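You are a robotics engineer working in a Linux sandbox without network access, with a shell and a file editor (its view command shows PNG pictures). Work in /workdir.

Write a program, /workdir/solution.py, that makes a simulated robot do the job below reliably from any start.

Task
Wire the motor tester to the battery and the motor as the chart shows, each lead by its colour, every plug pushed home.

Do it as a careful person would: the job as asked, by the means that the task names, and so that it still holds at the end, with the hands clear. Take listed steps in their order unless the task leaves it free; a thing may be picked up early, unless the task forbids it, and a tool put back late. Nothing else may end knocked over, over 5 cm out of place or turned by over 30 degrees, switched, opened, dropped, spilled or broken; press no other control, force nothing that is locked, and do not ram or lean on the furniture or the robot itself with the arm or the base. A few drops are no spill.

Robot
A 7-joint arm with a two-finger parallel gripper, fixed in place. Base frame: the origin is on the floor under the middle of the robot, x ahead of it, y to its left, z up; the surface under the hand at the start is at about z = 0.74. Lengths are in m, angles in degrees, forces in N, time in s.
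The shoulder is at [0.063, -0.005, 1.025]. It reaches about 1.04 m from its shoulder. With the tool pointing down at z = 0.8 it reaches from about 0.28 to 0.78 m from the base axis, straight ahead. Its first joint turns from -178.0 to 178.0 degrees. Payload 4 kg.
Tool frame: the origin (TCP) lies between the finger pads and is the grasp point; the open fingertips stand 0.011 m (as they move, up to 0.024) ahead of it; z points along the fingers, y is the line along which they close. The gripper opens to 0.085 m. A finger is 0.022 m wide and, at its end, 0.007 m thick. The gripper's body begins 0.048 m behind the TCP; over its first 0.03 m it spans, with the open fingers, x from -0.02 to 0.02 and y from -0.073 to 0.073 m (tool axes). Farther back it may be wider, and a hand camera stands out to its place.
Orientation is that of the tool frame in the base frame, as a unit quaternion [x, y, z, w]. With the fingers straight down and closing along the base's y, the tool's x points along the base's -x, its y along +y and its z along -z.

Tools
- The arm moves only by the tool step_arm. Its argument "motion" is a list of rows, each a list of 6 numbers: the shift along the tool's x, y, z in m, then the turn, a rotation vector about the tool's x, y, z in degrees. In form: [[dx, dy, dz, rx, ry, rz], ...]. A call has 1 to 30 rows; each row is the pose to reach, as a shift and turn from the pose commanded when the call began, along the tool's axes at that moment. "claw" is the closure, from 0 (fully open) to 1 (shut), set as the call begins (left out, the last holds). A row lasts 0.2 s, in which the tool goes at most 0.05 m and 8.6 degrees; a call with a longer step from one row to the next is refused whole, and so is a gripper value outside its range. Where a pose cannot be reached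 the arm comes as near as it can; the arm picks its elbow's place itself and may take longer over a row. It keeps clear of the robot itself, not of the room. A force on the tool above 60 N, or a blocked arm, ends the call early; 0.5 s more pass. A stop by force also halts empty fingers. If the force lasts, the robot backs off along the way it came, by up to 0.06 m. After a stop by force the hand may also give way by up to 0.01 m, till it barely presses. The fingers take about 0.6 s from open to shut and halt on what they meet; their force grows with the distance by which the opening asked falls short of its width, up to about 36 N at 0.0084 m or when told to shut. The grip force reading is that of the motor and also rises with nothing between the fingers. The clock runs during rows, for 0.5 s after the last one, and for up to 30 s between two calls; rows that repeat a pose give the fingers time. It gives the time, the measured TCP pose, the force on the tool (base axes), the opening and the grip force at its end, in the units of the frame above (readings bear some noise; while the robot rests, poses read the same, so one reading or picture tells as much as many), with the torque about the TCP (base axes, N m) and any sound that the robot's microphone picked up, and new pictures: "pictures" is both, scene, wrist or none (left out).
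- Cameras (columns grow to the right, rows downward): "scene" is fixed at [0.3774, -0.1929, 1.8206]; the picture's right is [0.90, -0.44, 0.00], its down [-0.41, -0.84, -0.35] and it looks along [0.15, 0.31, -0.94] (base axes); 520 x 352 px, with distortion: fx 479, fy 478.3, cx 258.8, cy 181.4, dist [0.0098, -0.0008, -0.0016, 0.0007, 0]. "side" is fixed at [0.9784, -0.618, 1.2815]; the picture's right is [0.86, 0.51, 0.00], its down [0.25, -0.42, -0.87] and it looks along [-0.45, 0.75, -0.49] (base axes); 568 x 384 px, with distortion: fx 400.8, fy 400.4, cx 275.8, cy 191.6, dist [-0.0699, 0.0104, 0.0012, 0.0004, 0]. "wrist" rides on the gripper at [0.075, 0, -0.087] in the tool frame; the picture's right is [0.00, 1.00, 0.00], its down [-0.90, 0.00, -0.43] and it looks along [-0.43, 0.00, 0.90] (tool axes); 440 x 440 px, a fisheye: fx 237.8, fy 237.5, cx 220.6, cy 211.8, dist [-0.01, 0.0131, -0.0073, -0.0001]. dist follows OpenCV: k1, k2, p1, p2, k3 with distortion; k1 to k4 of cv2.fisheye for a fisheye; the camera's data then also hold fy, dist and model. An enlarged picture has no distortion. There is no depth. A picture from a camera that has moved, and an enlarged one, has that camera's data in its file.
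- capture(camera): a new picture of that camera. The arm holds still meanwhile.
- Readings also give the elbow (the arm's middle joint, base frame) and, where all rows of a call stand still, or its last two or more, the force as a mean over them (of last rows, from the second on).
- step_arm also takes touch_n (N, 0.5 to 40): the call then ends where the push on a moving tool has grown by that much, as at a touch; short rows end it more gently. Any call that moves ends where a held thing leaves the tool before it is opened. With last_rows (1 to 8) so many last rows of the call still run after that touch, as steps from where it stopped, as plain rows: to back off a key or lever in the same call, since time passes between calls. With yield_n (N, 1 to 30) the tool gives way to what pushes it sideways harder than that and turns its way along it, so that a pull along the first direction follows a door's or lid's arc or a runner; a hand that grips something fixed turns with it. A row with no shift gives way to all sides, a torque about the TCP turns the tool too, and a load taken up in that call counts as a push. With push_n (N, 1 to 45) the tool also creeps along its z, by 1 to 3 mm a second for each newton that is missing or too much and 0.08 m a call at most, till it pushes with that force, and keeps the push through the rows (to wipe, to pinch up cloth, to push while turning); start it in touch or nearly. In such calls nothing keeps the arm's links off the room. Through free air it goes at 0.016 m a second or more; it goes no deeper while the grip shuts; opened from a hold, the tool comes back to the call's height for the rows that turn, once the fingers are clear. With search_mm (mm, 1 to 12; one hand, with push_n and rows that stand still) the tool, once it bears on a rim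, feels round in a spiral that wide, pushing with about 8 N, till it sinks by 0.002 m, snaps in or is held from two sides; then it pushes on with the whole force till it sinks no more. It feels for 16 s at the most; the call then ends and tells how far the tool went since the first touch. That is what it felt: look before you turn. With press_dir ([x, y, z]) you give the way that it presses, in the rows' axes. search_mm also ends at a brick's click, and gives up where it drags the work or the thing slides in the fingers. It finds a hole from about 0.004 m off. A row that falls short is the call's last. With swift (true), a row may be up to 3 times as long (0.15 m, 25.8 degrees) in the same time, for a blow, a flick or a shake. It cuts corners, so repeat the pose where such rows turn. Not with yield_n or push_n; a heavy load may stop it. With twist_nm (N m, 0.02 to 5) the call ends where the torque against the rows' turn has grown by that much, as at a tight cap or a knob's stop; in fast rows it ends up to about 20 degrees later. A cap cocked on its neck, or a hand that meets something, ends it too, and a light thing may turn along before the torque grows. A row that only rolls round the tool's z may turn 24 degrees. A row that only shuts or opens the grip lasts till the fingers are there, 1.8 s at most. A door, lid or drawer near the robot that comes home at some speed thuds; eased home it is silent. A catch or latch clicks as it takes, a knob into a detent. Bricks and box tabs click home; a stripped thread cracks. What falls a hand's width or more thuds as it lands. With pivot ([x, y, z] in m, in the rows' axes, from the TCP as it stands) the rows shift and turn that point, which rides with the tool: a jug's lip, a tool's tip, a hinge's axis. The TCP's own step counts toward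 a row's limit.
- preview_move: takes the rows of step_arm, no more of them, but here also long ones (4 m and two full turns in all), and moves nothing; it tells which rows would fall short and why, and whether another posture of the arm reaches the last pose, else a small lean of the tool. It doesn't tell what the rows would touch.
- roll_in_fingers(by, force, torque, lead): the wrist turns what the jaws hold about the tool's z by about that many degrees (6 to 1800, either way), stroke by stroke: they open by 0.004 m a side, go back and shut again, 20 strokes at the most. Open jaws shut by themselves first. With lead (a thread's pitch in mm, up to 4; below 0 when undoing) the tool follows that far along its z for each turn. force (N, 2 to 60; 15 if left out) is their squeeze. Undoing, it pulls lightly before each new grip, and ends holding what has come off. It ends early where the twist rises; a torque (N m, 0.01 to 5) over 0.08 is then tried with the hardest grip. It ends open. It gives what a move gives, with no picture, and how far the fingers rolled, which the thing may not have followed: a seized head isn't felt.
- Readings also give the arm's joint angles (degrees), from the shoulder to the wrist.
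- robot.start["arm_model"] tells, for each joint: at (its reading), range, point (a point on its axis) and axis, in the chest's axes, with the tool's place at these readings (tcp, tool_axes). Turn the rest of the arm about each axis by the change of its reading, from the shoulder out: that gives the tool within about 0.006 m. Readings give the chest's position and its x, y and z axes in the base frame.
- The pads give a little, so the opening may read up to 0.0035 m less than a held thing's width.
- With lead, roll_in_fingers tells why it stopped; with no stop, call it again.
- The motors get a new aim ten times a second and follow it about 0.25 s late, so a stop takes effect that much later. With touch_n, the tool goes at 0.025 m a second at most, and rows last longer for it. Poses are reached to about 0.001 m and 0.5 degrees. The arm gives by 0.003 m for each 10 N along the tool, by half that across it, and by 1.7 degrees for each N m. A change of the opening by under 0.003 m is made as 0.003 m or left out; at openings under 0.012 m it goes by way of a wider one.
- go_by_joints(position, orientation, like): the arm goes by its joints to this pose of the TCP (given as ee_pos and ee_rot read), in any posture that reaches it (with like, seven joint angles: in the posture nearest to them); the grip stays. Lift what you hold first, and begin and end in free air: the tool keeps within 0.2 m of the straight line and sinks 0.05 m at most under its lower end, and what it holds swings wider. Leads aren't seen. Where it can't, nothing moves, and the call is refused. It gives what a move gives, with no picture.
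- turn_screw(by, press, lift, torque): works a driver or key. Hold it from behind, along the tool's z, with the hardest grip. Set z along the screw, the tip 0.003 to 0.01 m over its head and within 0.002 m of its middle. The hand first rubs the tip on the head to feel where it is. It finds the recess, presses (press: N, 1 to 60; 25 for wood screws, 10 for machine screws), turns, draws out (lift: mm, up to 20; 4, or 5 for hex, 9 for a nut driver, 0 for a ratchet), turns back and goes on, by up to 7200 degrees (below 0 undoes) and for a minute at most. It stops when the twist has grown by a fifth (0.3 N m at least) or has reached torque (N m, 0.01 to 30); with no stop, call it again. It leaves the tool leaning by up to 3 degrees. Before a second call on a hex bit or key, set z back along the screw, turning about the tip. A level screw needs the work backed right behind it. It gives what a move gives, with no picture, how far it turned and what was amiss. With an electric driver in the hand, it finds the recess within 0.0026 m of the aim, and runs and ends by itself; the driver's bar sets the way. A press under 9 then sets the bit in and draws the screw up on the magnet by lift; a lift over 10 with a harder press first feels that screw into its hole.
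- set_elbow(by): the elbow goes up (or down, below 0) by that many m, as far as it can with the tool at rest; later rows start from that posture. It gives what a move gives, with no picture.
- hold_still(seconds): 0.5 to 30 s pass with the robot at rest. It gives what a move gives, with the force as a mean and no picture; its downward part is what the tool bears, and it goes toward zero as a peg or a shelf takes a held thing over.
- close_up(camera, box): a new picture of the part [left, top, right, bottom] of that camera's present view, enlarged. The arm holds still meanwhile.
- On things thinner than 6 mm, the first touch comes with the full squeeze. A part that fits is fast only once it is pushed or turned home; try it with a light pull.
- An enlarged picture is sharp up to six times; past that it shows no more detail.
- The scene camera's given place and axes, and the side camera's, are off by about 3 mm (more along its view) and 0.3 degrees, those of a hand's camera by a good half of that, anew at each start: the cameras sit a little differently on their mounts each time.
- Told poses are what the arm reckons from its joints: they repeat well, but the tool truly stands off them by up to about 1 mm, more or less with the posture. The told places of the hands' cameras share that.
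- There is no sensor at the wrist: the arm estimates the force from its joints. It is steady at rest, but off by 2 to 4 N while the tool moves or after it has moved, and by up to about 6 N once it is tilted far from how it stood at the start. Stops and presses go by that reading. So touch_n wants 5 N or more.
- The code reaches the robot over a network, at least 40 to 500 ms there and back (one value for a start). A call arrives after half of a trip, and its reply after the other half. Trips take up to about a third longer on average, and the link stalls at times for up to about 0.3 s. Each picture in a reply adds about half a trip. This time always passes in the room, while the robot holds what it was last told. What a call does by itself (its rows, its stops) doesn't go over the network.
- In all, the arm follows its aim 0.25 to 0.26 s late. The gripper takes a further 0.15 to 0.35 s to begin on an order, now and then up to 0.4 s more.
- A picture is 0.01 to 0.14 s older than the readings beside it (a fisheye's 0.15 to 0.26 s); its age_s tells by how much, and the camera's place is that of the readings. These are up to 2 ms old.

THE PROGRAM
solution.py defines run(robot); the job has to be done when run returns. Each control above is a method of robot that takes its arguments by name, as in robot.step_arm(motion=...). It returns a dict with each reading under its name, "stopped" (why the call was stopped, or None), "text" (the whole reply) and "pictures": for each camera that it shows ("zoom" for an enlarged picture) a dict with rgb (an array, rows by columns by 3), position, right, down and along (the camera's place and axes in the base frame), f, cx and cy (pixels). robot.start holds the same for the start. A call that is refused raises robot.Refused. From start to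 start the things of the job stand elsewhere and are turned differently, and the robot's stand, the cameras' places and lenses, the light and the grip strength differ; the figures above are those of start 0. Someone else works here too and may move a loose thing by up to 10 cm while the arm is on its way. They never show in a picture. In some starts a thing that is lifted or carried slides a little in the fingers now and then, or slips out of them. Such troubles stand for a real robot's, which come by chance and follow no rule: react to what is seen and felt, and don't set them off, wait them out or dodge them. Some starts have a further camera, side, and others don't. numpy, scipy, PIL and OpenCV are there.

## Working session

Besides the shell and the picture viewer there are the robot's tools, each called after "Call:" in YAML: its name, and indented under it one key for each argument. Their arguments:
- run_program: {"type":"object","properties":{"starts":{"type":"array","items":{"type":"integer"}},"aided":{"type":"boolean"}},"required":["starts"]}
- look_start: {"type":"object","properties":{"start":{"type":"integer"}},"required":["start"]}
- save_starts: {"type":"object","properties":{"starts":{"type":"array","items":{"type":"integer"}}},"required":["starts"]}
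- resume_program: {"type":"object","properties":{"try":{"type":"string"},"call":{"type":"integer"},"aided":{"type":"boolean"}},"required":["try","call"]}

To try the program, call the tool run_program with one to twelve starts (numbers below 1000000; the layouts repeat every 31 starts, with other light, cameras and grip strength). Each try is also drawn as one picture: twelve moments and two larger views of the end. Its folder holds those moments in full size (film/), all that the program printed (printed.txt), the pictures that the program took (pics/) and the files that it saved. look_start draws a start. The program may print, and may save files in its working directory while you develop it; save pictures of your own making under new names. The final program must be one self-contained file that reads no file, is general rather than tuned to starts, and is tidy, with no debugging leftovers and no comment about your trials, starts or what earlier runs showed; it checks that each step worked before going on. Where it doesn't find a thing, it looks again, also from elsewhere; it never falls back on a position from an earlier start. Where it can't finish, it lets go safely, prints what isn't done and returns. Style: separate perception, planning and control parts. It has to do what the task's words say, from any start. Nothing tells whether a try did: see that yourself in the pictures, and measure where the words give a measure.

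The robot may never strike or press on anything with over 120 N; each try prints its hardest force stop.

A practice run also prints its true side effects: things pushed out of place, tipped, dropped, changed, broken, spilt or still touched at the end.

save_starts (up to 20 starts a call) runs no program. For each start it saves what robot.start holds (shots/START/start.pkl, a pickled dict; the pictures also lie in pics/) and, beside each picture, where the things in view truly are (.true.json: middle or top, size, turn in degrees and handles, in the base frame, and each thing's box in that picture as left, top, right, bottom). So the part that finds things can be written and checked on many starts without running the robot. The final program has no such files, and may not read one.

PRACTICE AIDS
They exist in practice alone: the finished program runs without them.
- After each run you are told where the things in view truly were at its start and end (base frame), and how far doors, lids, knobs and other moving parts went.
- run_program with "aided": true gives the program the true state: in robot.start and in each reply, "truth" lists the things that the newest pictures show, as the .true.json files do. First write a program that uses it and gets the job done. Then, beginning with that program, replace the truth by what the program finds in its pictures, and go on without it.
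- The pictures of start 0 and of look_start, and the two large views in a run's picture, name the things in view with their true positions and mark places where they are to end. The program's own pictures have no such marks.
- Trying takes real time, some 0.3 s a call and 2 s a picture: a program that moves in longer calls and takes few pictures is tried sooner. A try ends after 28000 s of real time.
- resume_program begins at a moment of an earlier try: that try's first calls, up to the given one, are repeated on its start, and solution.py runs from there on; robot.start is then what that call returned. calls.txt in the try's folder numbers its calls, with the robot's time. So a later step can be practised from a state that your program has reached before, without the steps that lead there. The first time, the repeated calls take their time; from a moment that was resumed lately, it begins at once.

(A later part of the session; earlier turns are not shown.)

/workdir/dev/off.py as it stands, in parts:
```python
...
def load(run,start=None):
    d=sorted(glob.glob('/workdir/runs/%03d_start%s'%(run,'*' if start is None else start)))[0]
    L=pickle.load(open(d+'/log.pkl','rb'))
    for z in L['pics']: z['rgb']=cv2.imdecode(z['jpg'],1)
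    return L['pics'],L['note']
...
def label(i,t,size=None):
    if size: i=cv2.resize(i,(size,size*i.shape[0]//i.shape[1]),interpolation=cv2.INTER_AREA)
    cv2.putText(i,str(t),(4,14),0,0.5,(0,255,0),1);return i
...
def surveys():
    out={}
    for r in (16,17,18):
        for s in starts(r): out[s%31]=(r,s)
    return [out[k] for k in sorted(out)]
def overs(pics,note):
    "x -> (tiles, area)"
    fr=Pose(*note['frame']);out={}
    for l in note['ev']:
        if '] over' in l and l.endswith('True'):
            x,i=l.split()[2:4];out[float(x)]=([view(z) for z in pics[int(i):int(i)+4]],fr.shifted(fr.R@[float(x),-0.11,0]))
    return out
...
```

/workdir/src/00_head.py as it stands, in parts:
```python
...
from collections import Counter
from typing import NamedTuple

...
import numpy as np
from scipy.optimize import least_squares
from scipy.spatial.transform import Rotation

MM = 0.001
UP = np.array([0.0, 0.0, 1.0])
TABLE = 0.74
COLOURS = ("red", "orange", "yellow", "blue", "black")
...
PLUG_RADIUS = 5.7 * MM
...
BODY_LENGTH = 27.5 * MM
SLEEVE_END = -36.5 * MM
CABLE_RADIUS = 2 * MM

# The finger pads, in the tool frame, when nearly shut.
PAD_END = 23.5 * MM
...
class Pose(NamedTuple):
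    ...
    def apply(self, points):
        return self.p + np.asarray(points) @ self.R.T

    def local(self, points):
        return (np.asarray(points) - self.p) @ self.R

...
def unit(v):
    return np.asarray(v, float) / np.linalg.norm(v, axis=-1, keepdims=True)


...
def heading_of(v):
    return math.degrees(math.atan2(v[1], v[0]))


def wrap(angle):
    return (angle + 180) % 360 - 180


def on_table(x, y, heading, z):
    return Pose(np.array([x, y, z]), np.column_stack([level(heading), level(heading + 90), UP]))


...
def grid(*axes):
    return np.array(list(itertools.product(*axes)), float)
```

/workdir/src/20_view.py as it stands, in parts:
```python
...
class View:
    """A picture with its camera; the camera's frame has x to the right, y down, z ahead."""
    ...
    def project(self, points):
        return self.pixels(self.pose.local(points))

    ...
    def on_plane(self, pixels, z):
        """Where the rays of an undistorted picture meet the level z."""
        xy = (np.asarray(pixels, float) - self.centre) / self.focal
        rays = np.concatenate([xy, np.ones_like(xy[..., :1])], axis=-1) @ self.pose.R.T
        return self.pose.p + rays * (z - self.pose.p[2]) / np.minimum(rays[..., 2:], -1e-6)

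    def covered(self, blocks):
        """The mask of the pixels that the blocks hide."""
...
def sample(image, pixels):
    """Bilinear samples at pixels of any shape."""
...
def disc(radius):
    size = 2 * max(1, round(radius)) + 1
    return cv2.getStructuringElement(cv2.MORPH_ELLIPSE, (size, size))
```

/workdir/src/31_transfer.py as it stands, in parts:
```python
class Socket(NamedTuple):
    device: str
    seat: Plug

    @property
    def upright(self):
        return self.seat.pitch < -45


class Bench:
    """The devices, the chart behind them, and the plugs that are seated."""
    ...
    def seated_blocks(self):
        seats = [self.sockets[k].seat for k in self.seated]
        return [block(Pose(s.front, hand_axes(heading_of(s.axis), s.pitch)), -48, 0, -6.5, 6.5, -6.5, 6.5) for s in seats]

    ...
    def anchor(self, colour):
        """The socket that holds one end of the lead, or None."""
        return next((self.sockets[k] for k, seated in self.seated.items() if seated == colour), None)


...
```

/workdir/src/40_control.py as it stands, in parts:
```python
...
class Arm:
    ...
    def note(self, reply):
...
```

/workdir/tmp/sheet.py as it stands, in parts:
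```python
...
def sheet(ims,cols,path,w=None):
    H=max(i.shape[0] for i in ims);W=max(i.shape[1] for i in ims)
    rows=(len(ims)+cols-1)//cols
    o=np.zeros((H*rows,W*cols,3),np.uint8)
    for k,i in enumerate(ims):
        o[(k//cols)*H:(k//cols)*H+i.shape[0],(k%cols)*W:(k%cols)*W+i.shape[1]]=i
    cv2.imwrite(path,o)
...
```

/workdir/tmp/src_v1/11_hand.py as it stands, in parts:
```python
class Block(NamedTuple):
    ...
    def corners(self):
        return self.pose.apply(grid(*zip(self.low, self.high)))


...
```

View /workdir/tmp/a.png

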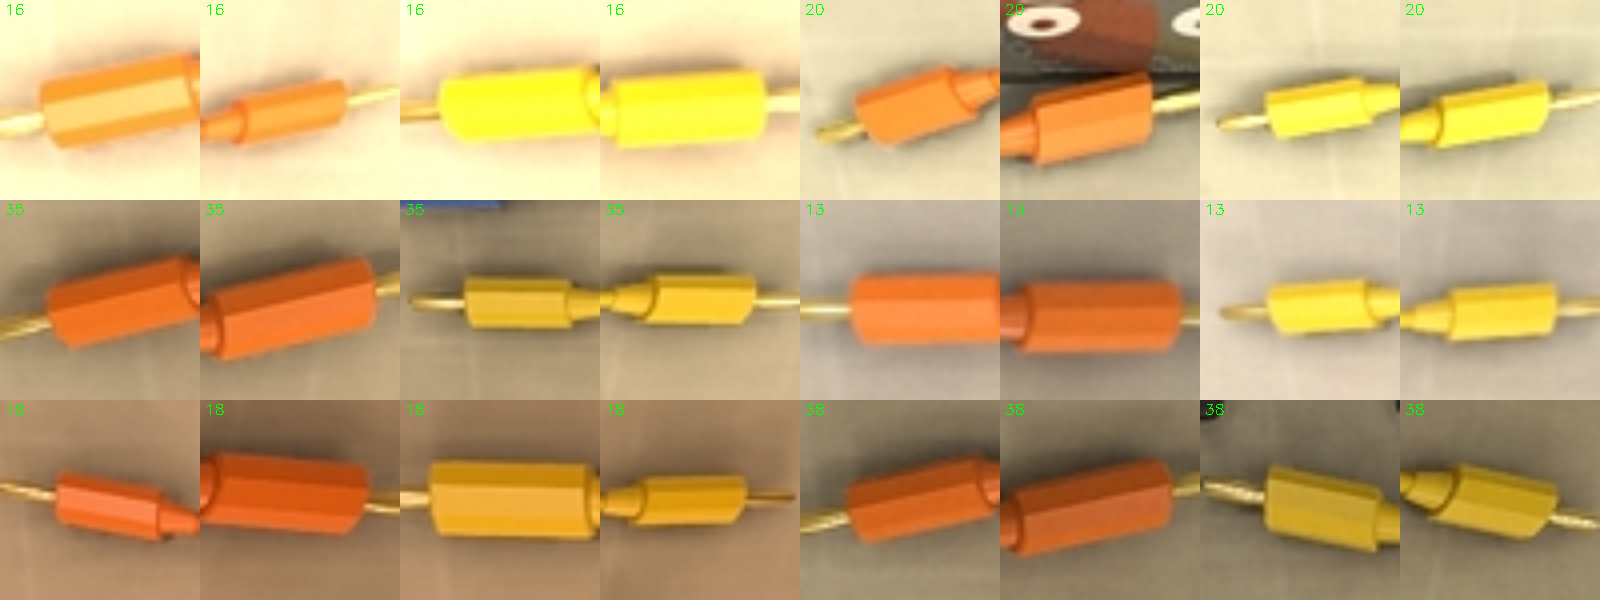

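```bash
cd /workdir && cp -r src tmp/src_v2
python - <<'E'
import re
p='src/00_head.py';s=open(p).read()
s=s.replace("from scipy.optimize import least_squares\n","from scipy.optimize import least_squares\nfrom scipy.sparse.csgraph import shortest_path\n")
s=s.replace("CABLE_RADIUS = 2 * MM\n","CABLE_RADIUS = 2 * MM\nCABLE_LENGTH = 0.26\n")
s=s.replace("from typing import NamedTuple","from typing import Callable, NamedTuple")
open(p,'w').write(s)
E
cat > src/23_plugs.py <<'E'
# ---- Colours ---------------------------------------------------------------------------

HUES = {"red": (-45, 14), "orange": (14, 67), "yellow": (67, 112), "blue": (-150, -60)}
LYING = TABLE + PLUG_RADIUS
FINGER_ROW = 0.06


def balanced(rgb):
    """The picture's colours in units of its plain, light background."""
    pixels = rgb[::3, ::3].reshape(-1, 3).astype(np.float32)
    high, low = pixels.max(axis=1), pixels.min(axis=1)
    plain = (low > 0.45 * high) & (high > 0.55 * np.percentile(high, 90))
    return rgb.astype(np.float32) / np.maximum(np.median(pixels[plain] if plain.any() else pixels, axis=0), 1)


def ramp(values, zero, one):
    return np.clip((values - zero) / (one - zero), 0, 1)


def shades(colours):
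    """For each lead's colour, for the pins' gold and for any colour, how much each pixel shows it (0 to 1)."""
    colours = cv2.GaussianBlur(colours, (0, 0), 0.7)
    red, green, blue = np.moveaxis(colours, 2, 0)
    light = colours.max(axis=2)
    purity = np.hypot(red - green, green - blue) / (light + 0.15)
    hue = np.degrees(np.arctan2(green - blue, red - green))
    coloured = ramp(purity, 0.16, 0.34)
    maps = {name: coloured * ramp(np.minimum(hue - low, high - hue), -4, 4) for name, (low, high) in HUES.items()}
    plain = ((light > 0.6) & (purity < 0.12)).astype(np.float32)
    size = (max(light.shape) // 4 | 1,) * 2
    light = light * (cv2.blur(plain, size) + 0.02) / (cv2.blur(light * plain, size) + 0.02)
    maps["black"] = ramp(light, 0.7, 0.5) * (1 - coloured)
    maps["gold"] = np.maximum(ramp(purity, 0.08, 0.2) * ramp(np.abs(hue - 78), 40, 25), ramp(light, 1.15, 1.3))
    maps["any"] = np.maximum(coloured, maps["black"])
    return {name: values.astype(np.float32) for name, values in maps.items()}


class Sight:
    """What a view shows of the leads."""

    def __init__(self, view, colours=None):
        self.view = view
        self.maps = shades(balanced(view.rgb) if colours is None else colours)

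    def shows(self, name, points):
        pixels = self.view.project(points)
        return sample(self.maps[name], pixels) * self.view.inside(pixels)


def from_above(tiles, frame, half_size):
    """Joins pictures taken from one place into a sight straight down on the area round the frame's origin."""
    eye = tiles[0].pose.p
    focal = (eye[2] - LYING) / (0.7 * MM)
    width, height = (2 * np.array(half_size) / (0.7 * MM)).astype(int)
    offset = frame.local(eye)[:2] * [1, -1] / (0.7 * MM)
    view = View(dict(rgb=np.ones((height, width, 3), np.float32), position=eye, right=frame.R[:, 0], down=-frame.R[:, 1],
                     along=-UP, f=focal, cx=width / 2 + offset[0], cy=height / 2 + offset[1]))
    points = view.on_plane(np.dstack(np.meshgrid(np.arange(width), np.arange(height))), LYING)
    for tile in sorted(tiles, key=lambda tile: tile.focal[0]):
        pixels = tile.project(points)
        inside = tile.inside(pixels, 2) & (pixels[..., 1] < tile.centre[1] + FINGER_ROW * tile.focal[1])
        view.rgb[inside] = sample(balanced(tile.rgb), pixels[inside])
    return Sight(view, view.rgb)


# ---- Plugs and cables ------------------------------------------------------------------

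class Piece(NamedTuple):
    """A plug's body or as long a piece of cable: its front, the way it points, and how well that fits the pictures."""
    front: np.ndarray
    axis: np.ndarray
    radius: float = PLUG_RADIUS
    match: float = 1.0

    def at(self, along):
        return self.front + along * self.axis

    @property
    def middle(self):
        return self.at(-BODY_LENGTH / 2)

    @property
    def pitch(self):
        return math.degrees(math.asin(self.axis[2]))

    @property
    def is_plug(self):
        return self.radius == PLUG_RADIUS

    def turned_round(self):
        return self._replace(front=self.at(-BODY_LENGTH), axis=-self.axis)


def mirrored(half):
    return np.vstack([half, np.array(half) * [1, -1, 1, -1, 1, 1]])


# Points on outlines: along and across (mm), the outward way, the depth of an end face, and the weight.
PIN = mirrored([(s, 2, 0, 1, 0, 0.6) for s in (4, 7, 10, 13)] + [(16, 0.3, 1, 0, 0, 1.2)])
FRONT = mirrored([(0, 3.4, 1, 0, 4.4, 0.8), (0, 4.6, 1, 0, 3.3, 0.8)])
BODY = mirrored([(s, 5.9, 0, 1, 0, 1) for s in np.linspace(-25.5, -2, 7)])
REAR = mirrored([(-27.5, 4.9, -1, 0, -3, 0.8), (-32, 3.2, 0, 1, 0, 0.7), (-35, 2.7, 0, 1, 0, 0.7),
                 (-40, 2, 0, 1, 0, 0.5), (-44, 2, 0, 1, 0, 0.5)])
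CABLE = mirrored([(s, 2, 0, 1, 0, 1) for s in np.linspace(-23.5, -4, 7)])


def outline_of(colour, radius):
    """The parts of the outline of a plug or a cable, each with its colour."""
    return [(colour, np.vstack([FRONT, BODY, REAR])), ("gold", PIN)] if radius == PLUG_RADIUS else [(colour, CABLE)]


def outline_match(sight, outline, fronts, axes, gaps):
    """For each pose of a piece, the contrast (up to 1) across its outline, sampled at the gaps (mm) from it."""
    rays = unit(fronts - BODY_LENGTH / 2 * axes - sight.view.pose.p)
    across = np.cross(axes, rays)
    slant = np.abs((axes * rays).sum(axis=1)) / np.linalg.norm(across, axis=1)
    total = 0
    for name, part in outline:
        s, y, out_s, out_y, depth, weight = part.T
        for gap, sign in itertools.product(gaps, (-1, 1)):
            step = gap if sign > 0 else -np.minimum(gap, np.where(out_s, gap, np.abs(y) - 0.6))
            along = s + step * out_s + slant[:, None] * depth
            points = along[..., None] * axes[:, None] + (y + step * out_y)[:, None] * unit(across)[:, None]
            total = total - sign * sight.shows(name, fronts[:, None] + MM * points) @ weight
    return total / len(gaps) / sum(part[:, 5].sum() for _, part in outline)


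def climb(score, start, steps, halvings):
    """The parameters with the best score near the start, and that score; score takes a batch."""
    moves = grid(*[(0, -step, step) if step else (0,) for step in steps])
    best = np.array(start, float)
    for _ in range(halvings + 1):
        for _ in range(12):
            values = score(best + moves)
            best = best + moves[values.argmax()]
            if values.argmax() == 0:
                break
        moves = moves / 2
    return best, values.max()


def fronts_and_axes(middles, headings, pitches):
    heading, pitch = np.radians(headings), np.radians(pitches)
    axes = np.stack([np.cos(heading) * np.cos(pitch), np.sin(heading) * np.cos(pitch), np.sin(pitch)], axis=-1)
    return middles + BODY_LENGTH / 2 * axes, axes


def thickness_of(sight, colour, hidden):
    """How far (m) each pixel lies within a thing of that colour; hidden blocks and bulky things count as nothing."""
    view = sight.view
    solid = cv2.morphologyEx((sight.maps[colour] > 0.5).astype(np.uint8), cv2.MORPH_CLOSE, disc(1))
    solid[view.covered(hidden)] = 0
    pixel = view.pose.local(view.on_plane(np.array(solid.shape[::-1]) / 2, LYING))[2] / view.focal[0]
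    thickness = cv2.distanceTransform(solid, cv2.DIST_L2, 5) * pixel
    off_bulk = cv2.distanceTransform((thickness < 12 * MM).astype(np.uint8), cv2.DIST_L2, 5) * pixel
    return thickness * (off_bulk > 18 * MM)


def spread_out(points, spacing):
    """Those of the points that are not within the spacing of an earlier one that is kept."""
    kept = []
    while len(points):
        kept.append(points[0])
        points = points[np.linalg.norm(points - points[0], axis=1) > spacing]
    return np.array(kept).reshape(-1, 3)


def find_plugs(sight, colour, hidden):
    """The plugs of a colour that a sight shows, taken to lie flat; the best match comes first."""
    thickness = thickness_of(sight, colour, hidden)
    rows, cols = np.nonzero(thickness > 3.6 * MM)
    pixels = np.column_stack([cols, rows])[np.argsort(-thickness[rows, cols])]
    seeds = spread_out(sight.view.on_plane(pixels, LYING), 3 * MM)[:500]
    x = np.array([[*seed, heading, 0] for seed in seeds for heading in range(0, 360, 10)]).reshape(-1, 5)

    def score(x, gaps=(1.2, 2.6)):
        return outline_match(sight, outline_of(colour, PLUG_RADIUS), *fronts_and_axes(x[:, :3], *x[:, 3:].T), gaps)

    values, found = score(x, gaps=(3,)) if len(x) else np.zeros(1), []
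    while values.max() > 0.3 and len(found) < 16:
        start = x[values.argmax()]
        values[(np.linalg.norm(x[:, :3] - start[:3], axis=1) < 8 * MM) & (np.abs(wrap(x[:, 3] - start[3])) < 45)] = 0
        best, match = climb(score, start, (2 * MM, 2 * MM, 0, 5, 0), 2)
        found.append(Piece(*fronts_and_axes(best[:3], *best[3:]), match=match))
    return distinct([plug for plug in found if plug.match > 0.5])


def distinct(plugs):
    """The plugs by their match, without those that are a poorer sighting of another."""
    plugs = sorted(plugs, key=lambda plug: -plug.match)
    return [plug for k, plug in enumerate(plugs)
            if all(np.linalg.norm(plug.middle - other.middle) > 28 * MM for other in plugs[:k])]


def find_cable(sight, colour, hidden):
    """The fairly straight pieces of a lead's cable that a sight shows, taken to lie flat."""
    thickness = thickness_of(sight, colour, hidden)
    rows, cols = np.nonzero(thickness > 1.2 * MM)
    points = sight.view.on_plane(np.column_stack([cols, rows]), TABLE + CABLE_RADIUS)
    found = []
    for seed in spread_out(points, 8 * MM):
        near = points[np.linalg.norm(points - seed, axis=1) < 14 * MM]
        if len(near) > 10:
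            (across, along), ways = np.linalg.eigh(np.cov(near[:, :2].T))
            if across < (1.6 * MM) ** 2 and along > (6 * MM) ** 2:
                front, axis = fronts_and_axes(near.mean(axis=0), heading_of(ways[:, 1]), 0)
                match = outline_match(sight, outline_of(colour, CABLE_RADIUS), front[None], axis[None], gaps=(2, 4))[0]
                found.append(Piece(front, axis, CABLE_RADIUS, match))
    return [piece for piece in found if piece.match > 0.55]


def fit_piece(sights, colour, piece):
    """The piece's pose in space from sights that were taken from different places."""
    frame = on_table(*piece.middle[:2], heading_of(piece.axis), TABLE + piece.radius)
    outline = outline_of(colour, piece.radius)

    def poses(x):
        return fronts_and_axes(frame.apply(x[..., :3] * MM), heading_of(piece.axis) + x[..., 3], x[..., 4])

    def score(*gaps):
        return lambda x: np.mean([outline_match(sight, outline, *poses(x), gaps) for sight in sights], axis=0)

    slide, aside = (1, 0) if piece.is_plug else (0, 14)
    starts = grid((0,), np.arange(-aside, aside + 1, 2), np.arange(0, 2.5 * aside + 1, 4), (0,), (0,))
    best = starts[(score(2.6)(starts) - np.linalg.norm(starts, axis=1) / 200).argmax()]
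    best, _ = climb(score(1.2, 2.6), best, (1.5 * slide, 1.5, 4, 4, 8 * slide), 1)
    best, match = climb(score(0.4, 0.9, 1.6), best, (0.5 * slide, 0.5, 1.5, 1.5, 4 * slide), 2)
    if best[2] < 1.5:
        best, match = climb(score(0.4, 0.9, 1.6), best * [1, 1, 0, 1, 0], (0.5 * slide, 0.5, 0, 1.5, 0), 2)
    return Piece(*poses(best), piece.radius, match)


def stand_out(sight, colour, seat):
    """How far the plug in a socket stands out from home, or None if no plug of that colour is in it."""
    outs = np.arange(-3, 16, 0.25) * MM
    fronts, axes = seat.front - outs[:, None] * seat.axis, np.tile(seat.axis, (len(outs), 1))
    values = outline_match(sight, [(colour, np.vstack([BODY, REAR, REAR]))], fronts, axes, gaps=(0.6, 1.2, 2))
    return outs[values.argmax()] if values.max() > 0.3 else None


# ---- Leads -----------------------------------------------------------------------------

SURE = 0.65
LONGEST_HOP = 55 * MM


class Lead(NamedTuple):
    """A lead as it lies. Of its two ends a seated one comes first, and one that is not seen is guessed."""
    ends: np.ndarray
    plugs: dict  # the loose plugs that are seen, by the number of their end
    loose: tuple  # the numbers of the ends that are not seated
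    pieces: list  # the plugs and pieces of cable by which it may be taken
    arcs: np.ndarray  # how far along the lead each piece lies from the two ends

    def shows(self, end):
        return end in self.plugs and self.plugs[end].match > SURE


def trace_lead(plugs, cable, root):
    """Links a lead's loose plugs and the root of its seated end, if any, with the pieces of its cable; or None."""
    loose = (0, 1) if root is None else (1,)
    plugs = dict(zip(loose, distinct(plugs)))
    pieces = [*plugs.values(), *cable]
    points = np.array([root] * loose[0] + [piece.middle for piece in pieces])
    if not pieces:
        return None
    gaps = np.linalg.norm(points[:, None, :2] - points[:, :2], axis=2)
    ways = shortest_path(np.where(gaps < LONGEST_HOP, gaps, 0), directed=False)
    linked = np.where(ways < 1.5 * CABLE_LENGTH, ways, -1)
    known = loose[0] + len(plugs)
    first = 0 if known else linked[(linked >= 0).sum(axis=1).argmax()].argmax()
    ends = [first, 1 if known == 2 else linked[first].argmax()]
    near = ways[loose[0]:, ends].min(axis=1, keepdims=True)
    far = np.maximum(np.maximum(linked, gaps)[loose[0]:, ends], CABLE_LENGTH + BODY_LENGTH - near)
    arcs = np.where(ways[loose[0]:, ends] == near, near, far)
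    kept = [k for k, piece in enumerate(pieces) if near[k, 0] < CABLE_LENGTH and (piece.match > SURE or not piece.is_plug)]
    return Lead(points[ends], plugs, loose, [pieces[k] for k in kept], arcs[kept])


E
sed -i 's/Plug(/Piece(/g; s/seat: Plug/seat: Piece/' src/31_transfer.py
cat > dev/t_leads.py <<'E'
from dev.off import *
from multiprocessing import Pool
BG={'red':(0,0,255),'orange':(0,140,255),'yellow':(0,255,255),'blue':(255,80,0),'black':(0,0,0)}
def leads_of(sights,bench):
    leads={}
    for c in COLOURS:
        hidden=bench.devices+bench.seated_blocks()
        plugs=[p for si in sights for p in find_plugs(si,c,hidden)]
        cable=[p for si in sights for p in find_cable(si,c,hidden)]
        a=bench.anchor(c)
        leads[c]=trace_lead(plugs,cable,None if a is None else a.seat.at(SLEEVE_END))
    return leads
def px(bench,p):
    x,y,_=bench.frame.local(p)*1e3;return int((x+520)*.6),int((130-y)*.6)
def draw(bench,leads):
    im=np.full((280,620,3),200,np.uint8)
    for b in bench.devices+bench.seated_blocks(): cv2.fillConvexPoly(im,cv2.convexHull(np.array([px(bench,p) for p in b.corners()])),(130,130,130))
    for c,l in leads.items():
        if l is None: continue
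        for p in l.pieces: cv2.line(im,px(bench,p.at(-.02 if not p.is_plug else -.0275)),px(bench,p.at(-.007 if not p.is_plug else 0)),BG[c],5 if p.is_plug else 1)
        for k,e in enumerate(l.ends): cv2.circle(im,px(bench,e),9,BG[c] if l.shows(k) else (255,0,255),1)
    return im
def one(rs):
    r,s=rs;pics,note=load(r,s);o=overs(pics,note);bench=Bench({k:Pose(*v) for k,v in note['poses'].items()})
    sights=[from_above(*o[x],(0.32,0.22)) for x in (0.17,-0.21)]
    leads=leads_of(sights,bench)
    print(s,*['%s n%d L%d-%d'%(c[:3],len(l.pieces),l.arcs.sum(1).min()*1e3,l.arcs.sum(1).max()*1e3) for c,l in leads.items()])
    return label(draw(bench,leads),s,490)
if __name__=='__main__':
    with Pool(2) as p: ims=p.map(one,surveys())
    sheet(ims,4,'tmp/a.png')
E
python -m dev.t_leads | head -12;  python -m dev.t_plugs | grep -E "MISS|F0|^16|^20"
```

```text
35 red n48 L344-346 ora n38 L299-302 yel n33 L299-301 blu n31 L300-301 bla n36 L324-326
36 red n46 L345-347 ora n35 L300-302 yel n42 L300-302 blu n31 L299-300 bla n8 L323-323
37 red n43 L344-346 ora n50 L300-302 yel n37 L298-298 blu n32 L297-299 bla n48 L323-324
38 red n46 L344-346 ora n35 L299-301 yel n33 L300-302 blu n28 L299-300 bla n42 L326-327
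43 red n46 L344-346 ora n39 L297-300 yel n32 L300-302 blu n45 L298-300 bla n32 L326-327
13 red n40 L344-347 ora n36 L299-301 yel n45 L299-301 blu n32 L299-300 bla n41 L323-325
14 red n36 L344-346 ora n36 L299-301 yel n35 L299-301 blu n30 L299-300 bla n40 L323-325
15 red n40 L344-347 ora n38 L298-300 yel n44 L296-298 blu n32 L299-300 bla n51 L322-324
20 red n50 L343-345 ora n48 L297-300 yel n33 L299-301 blu n35 L299-300 bla n37 L323-325
21 red n60 L344-346 ora n30 L300-302 yel n32 L299-301 blu n46 L299-300 bla n46 L324-325
22 red n42 L344-346 ora n42 L299-301 yel n41 L299-300 blu n26 L297-298 bla n48 L331-332
23 red n52 L343-345 ora n38 L299-301 yel n34 L300-302 blu n36 L300-302 bla n39 L324-326
31 1.0s | red 0.99 0.99 | ora 0.95 MISS[466, -63] F0.63[454, -63] | yel 0.98 0.97 | blu 0.98 0.92 | bla 0.91 0.98
37 1.1s | red 0.98 0.99 | ora 0.97 0.98 | yel 0.98 0.91 | blu MISS[105, -78] 0.87 F0.52[123, -74] | bla 0.90 0.54
16 0.9s | red 0.97 0.97 | ora 0.89 0.91 | yel 0.96 0.96 | blu 0.93 0.89 | bla 0.98 0.84
20 1.0s | red 0.99 0.94 | ora 0.99 0.81 | yel 0.95 0.91 | blu 0.97 0.92 | bla 0.87 0.90
22 0.9s | red 0.99 0.99 | ora 0.97 0.95 | yel 0.94 0.94 F0.51[51, -32] | blu 0.96 0.86 | bla 0.95 0.55
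27 0.9s | red 0.99 MISS[33, -218] | ora 0.98 0.98 | yel 0.98 0.99 | blu 0.94 0.97 | bla 0.86 0.96
```

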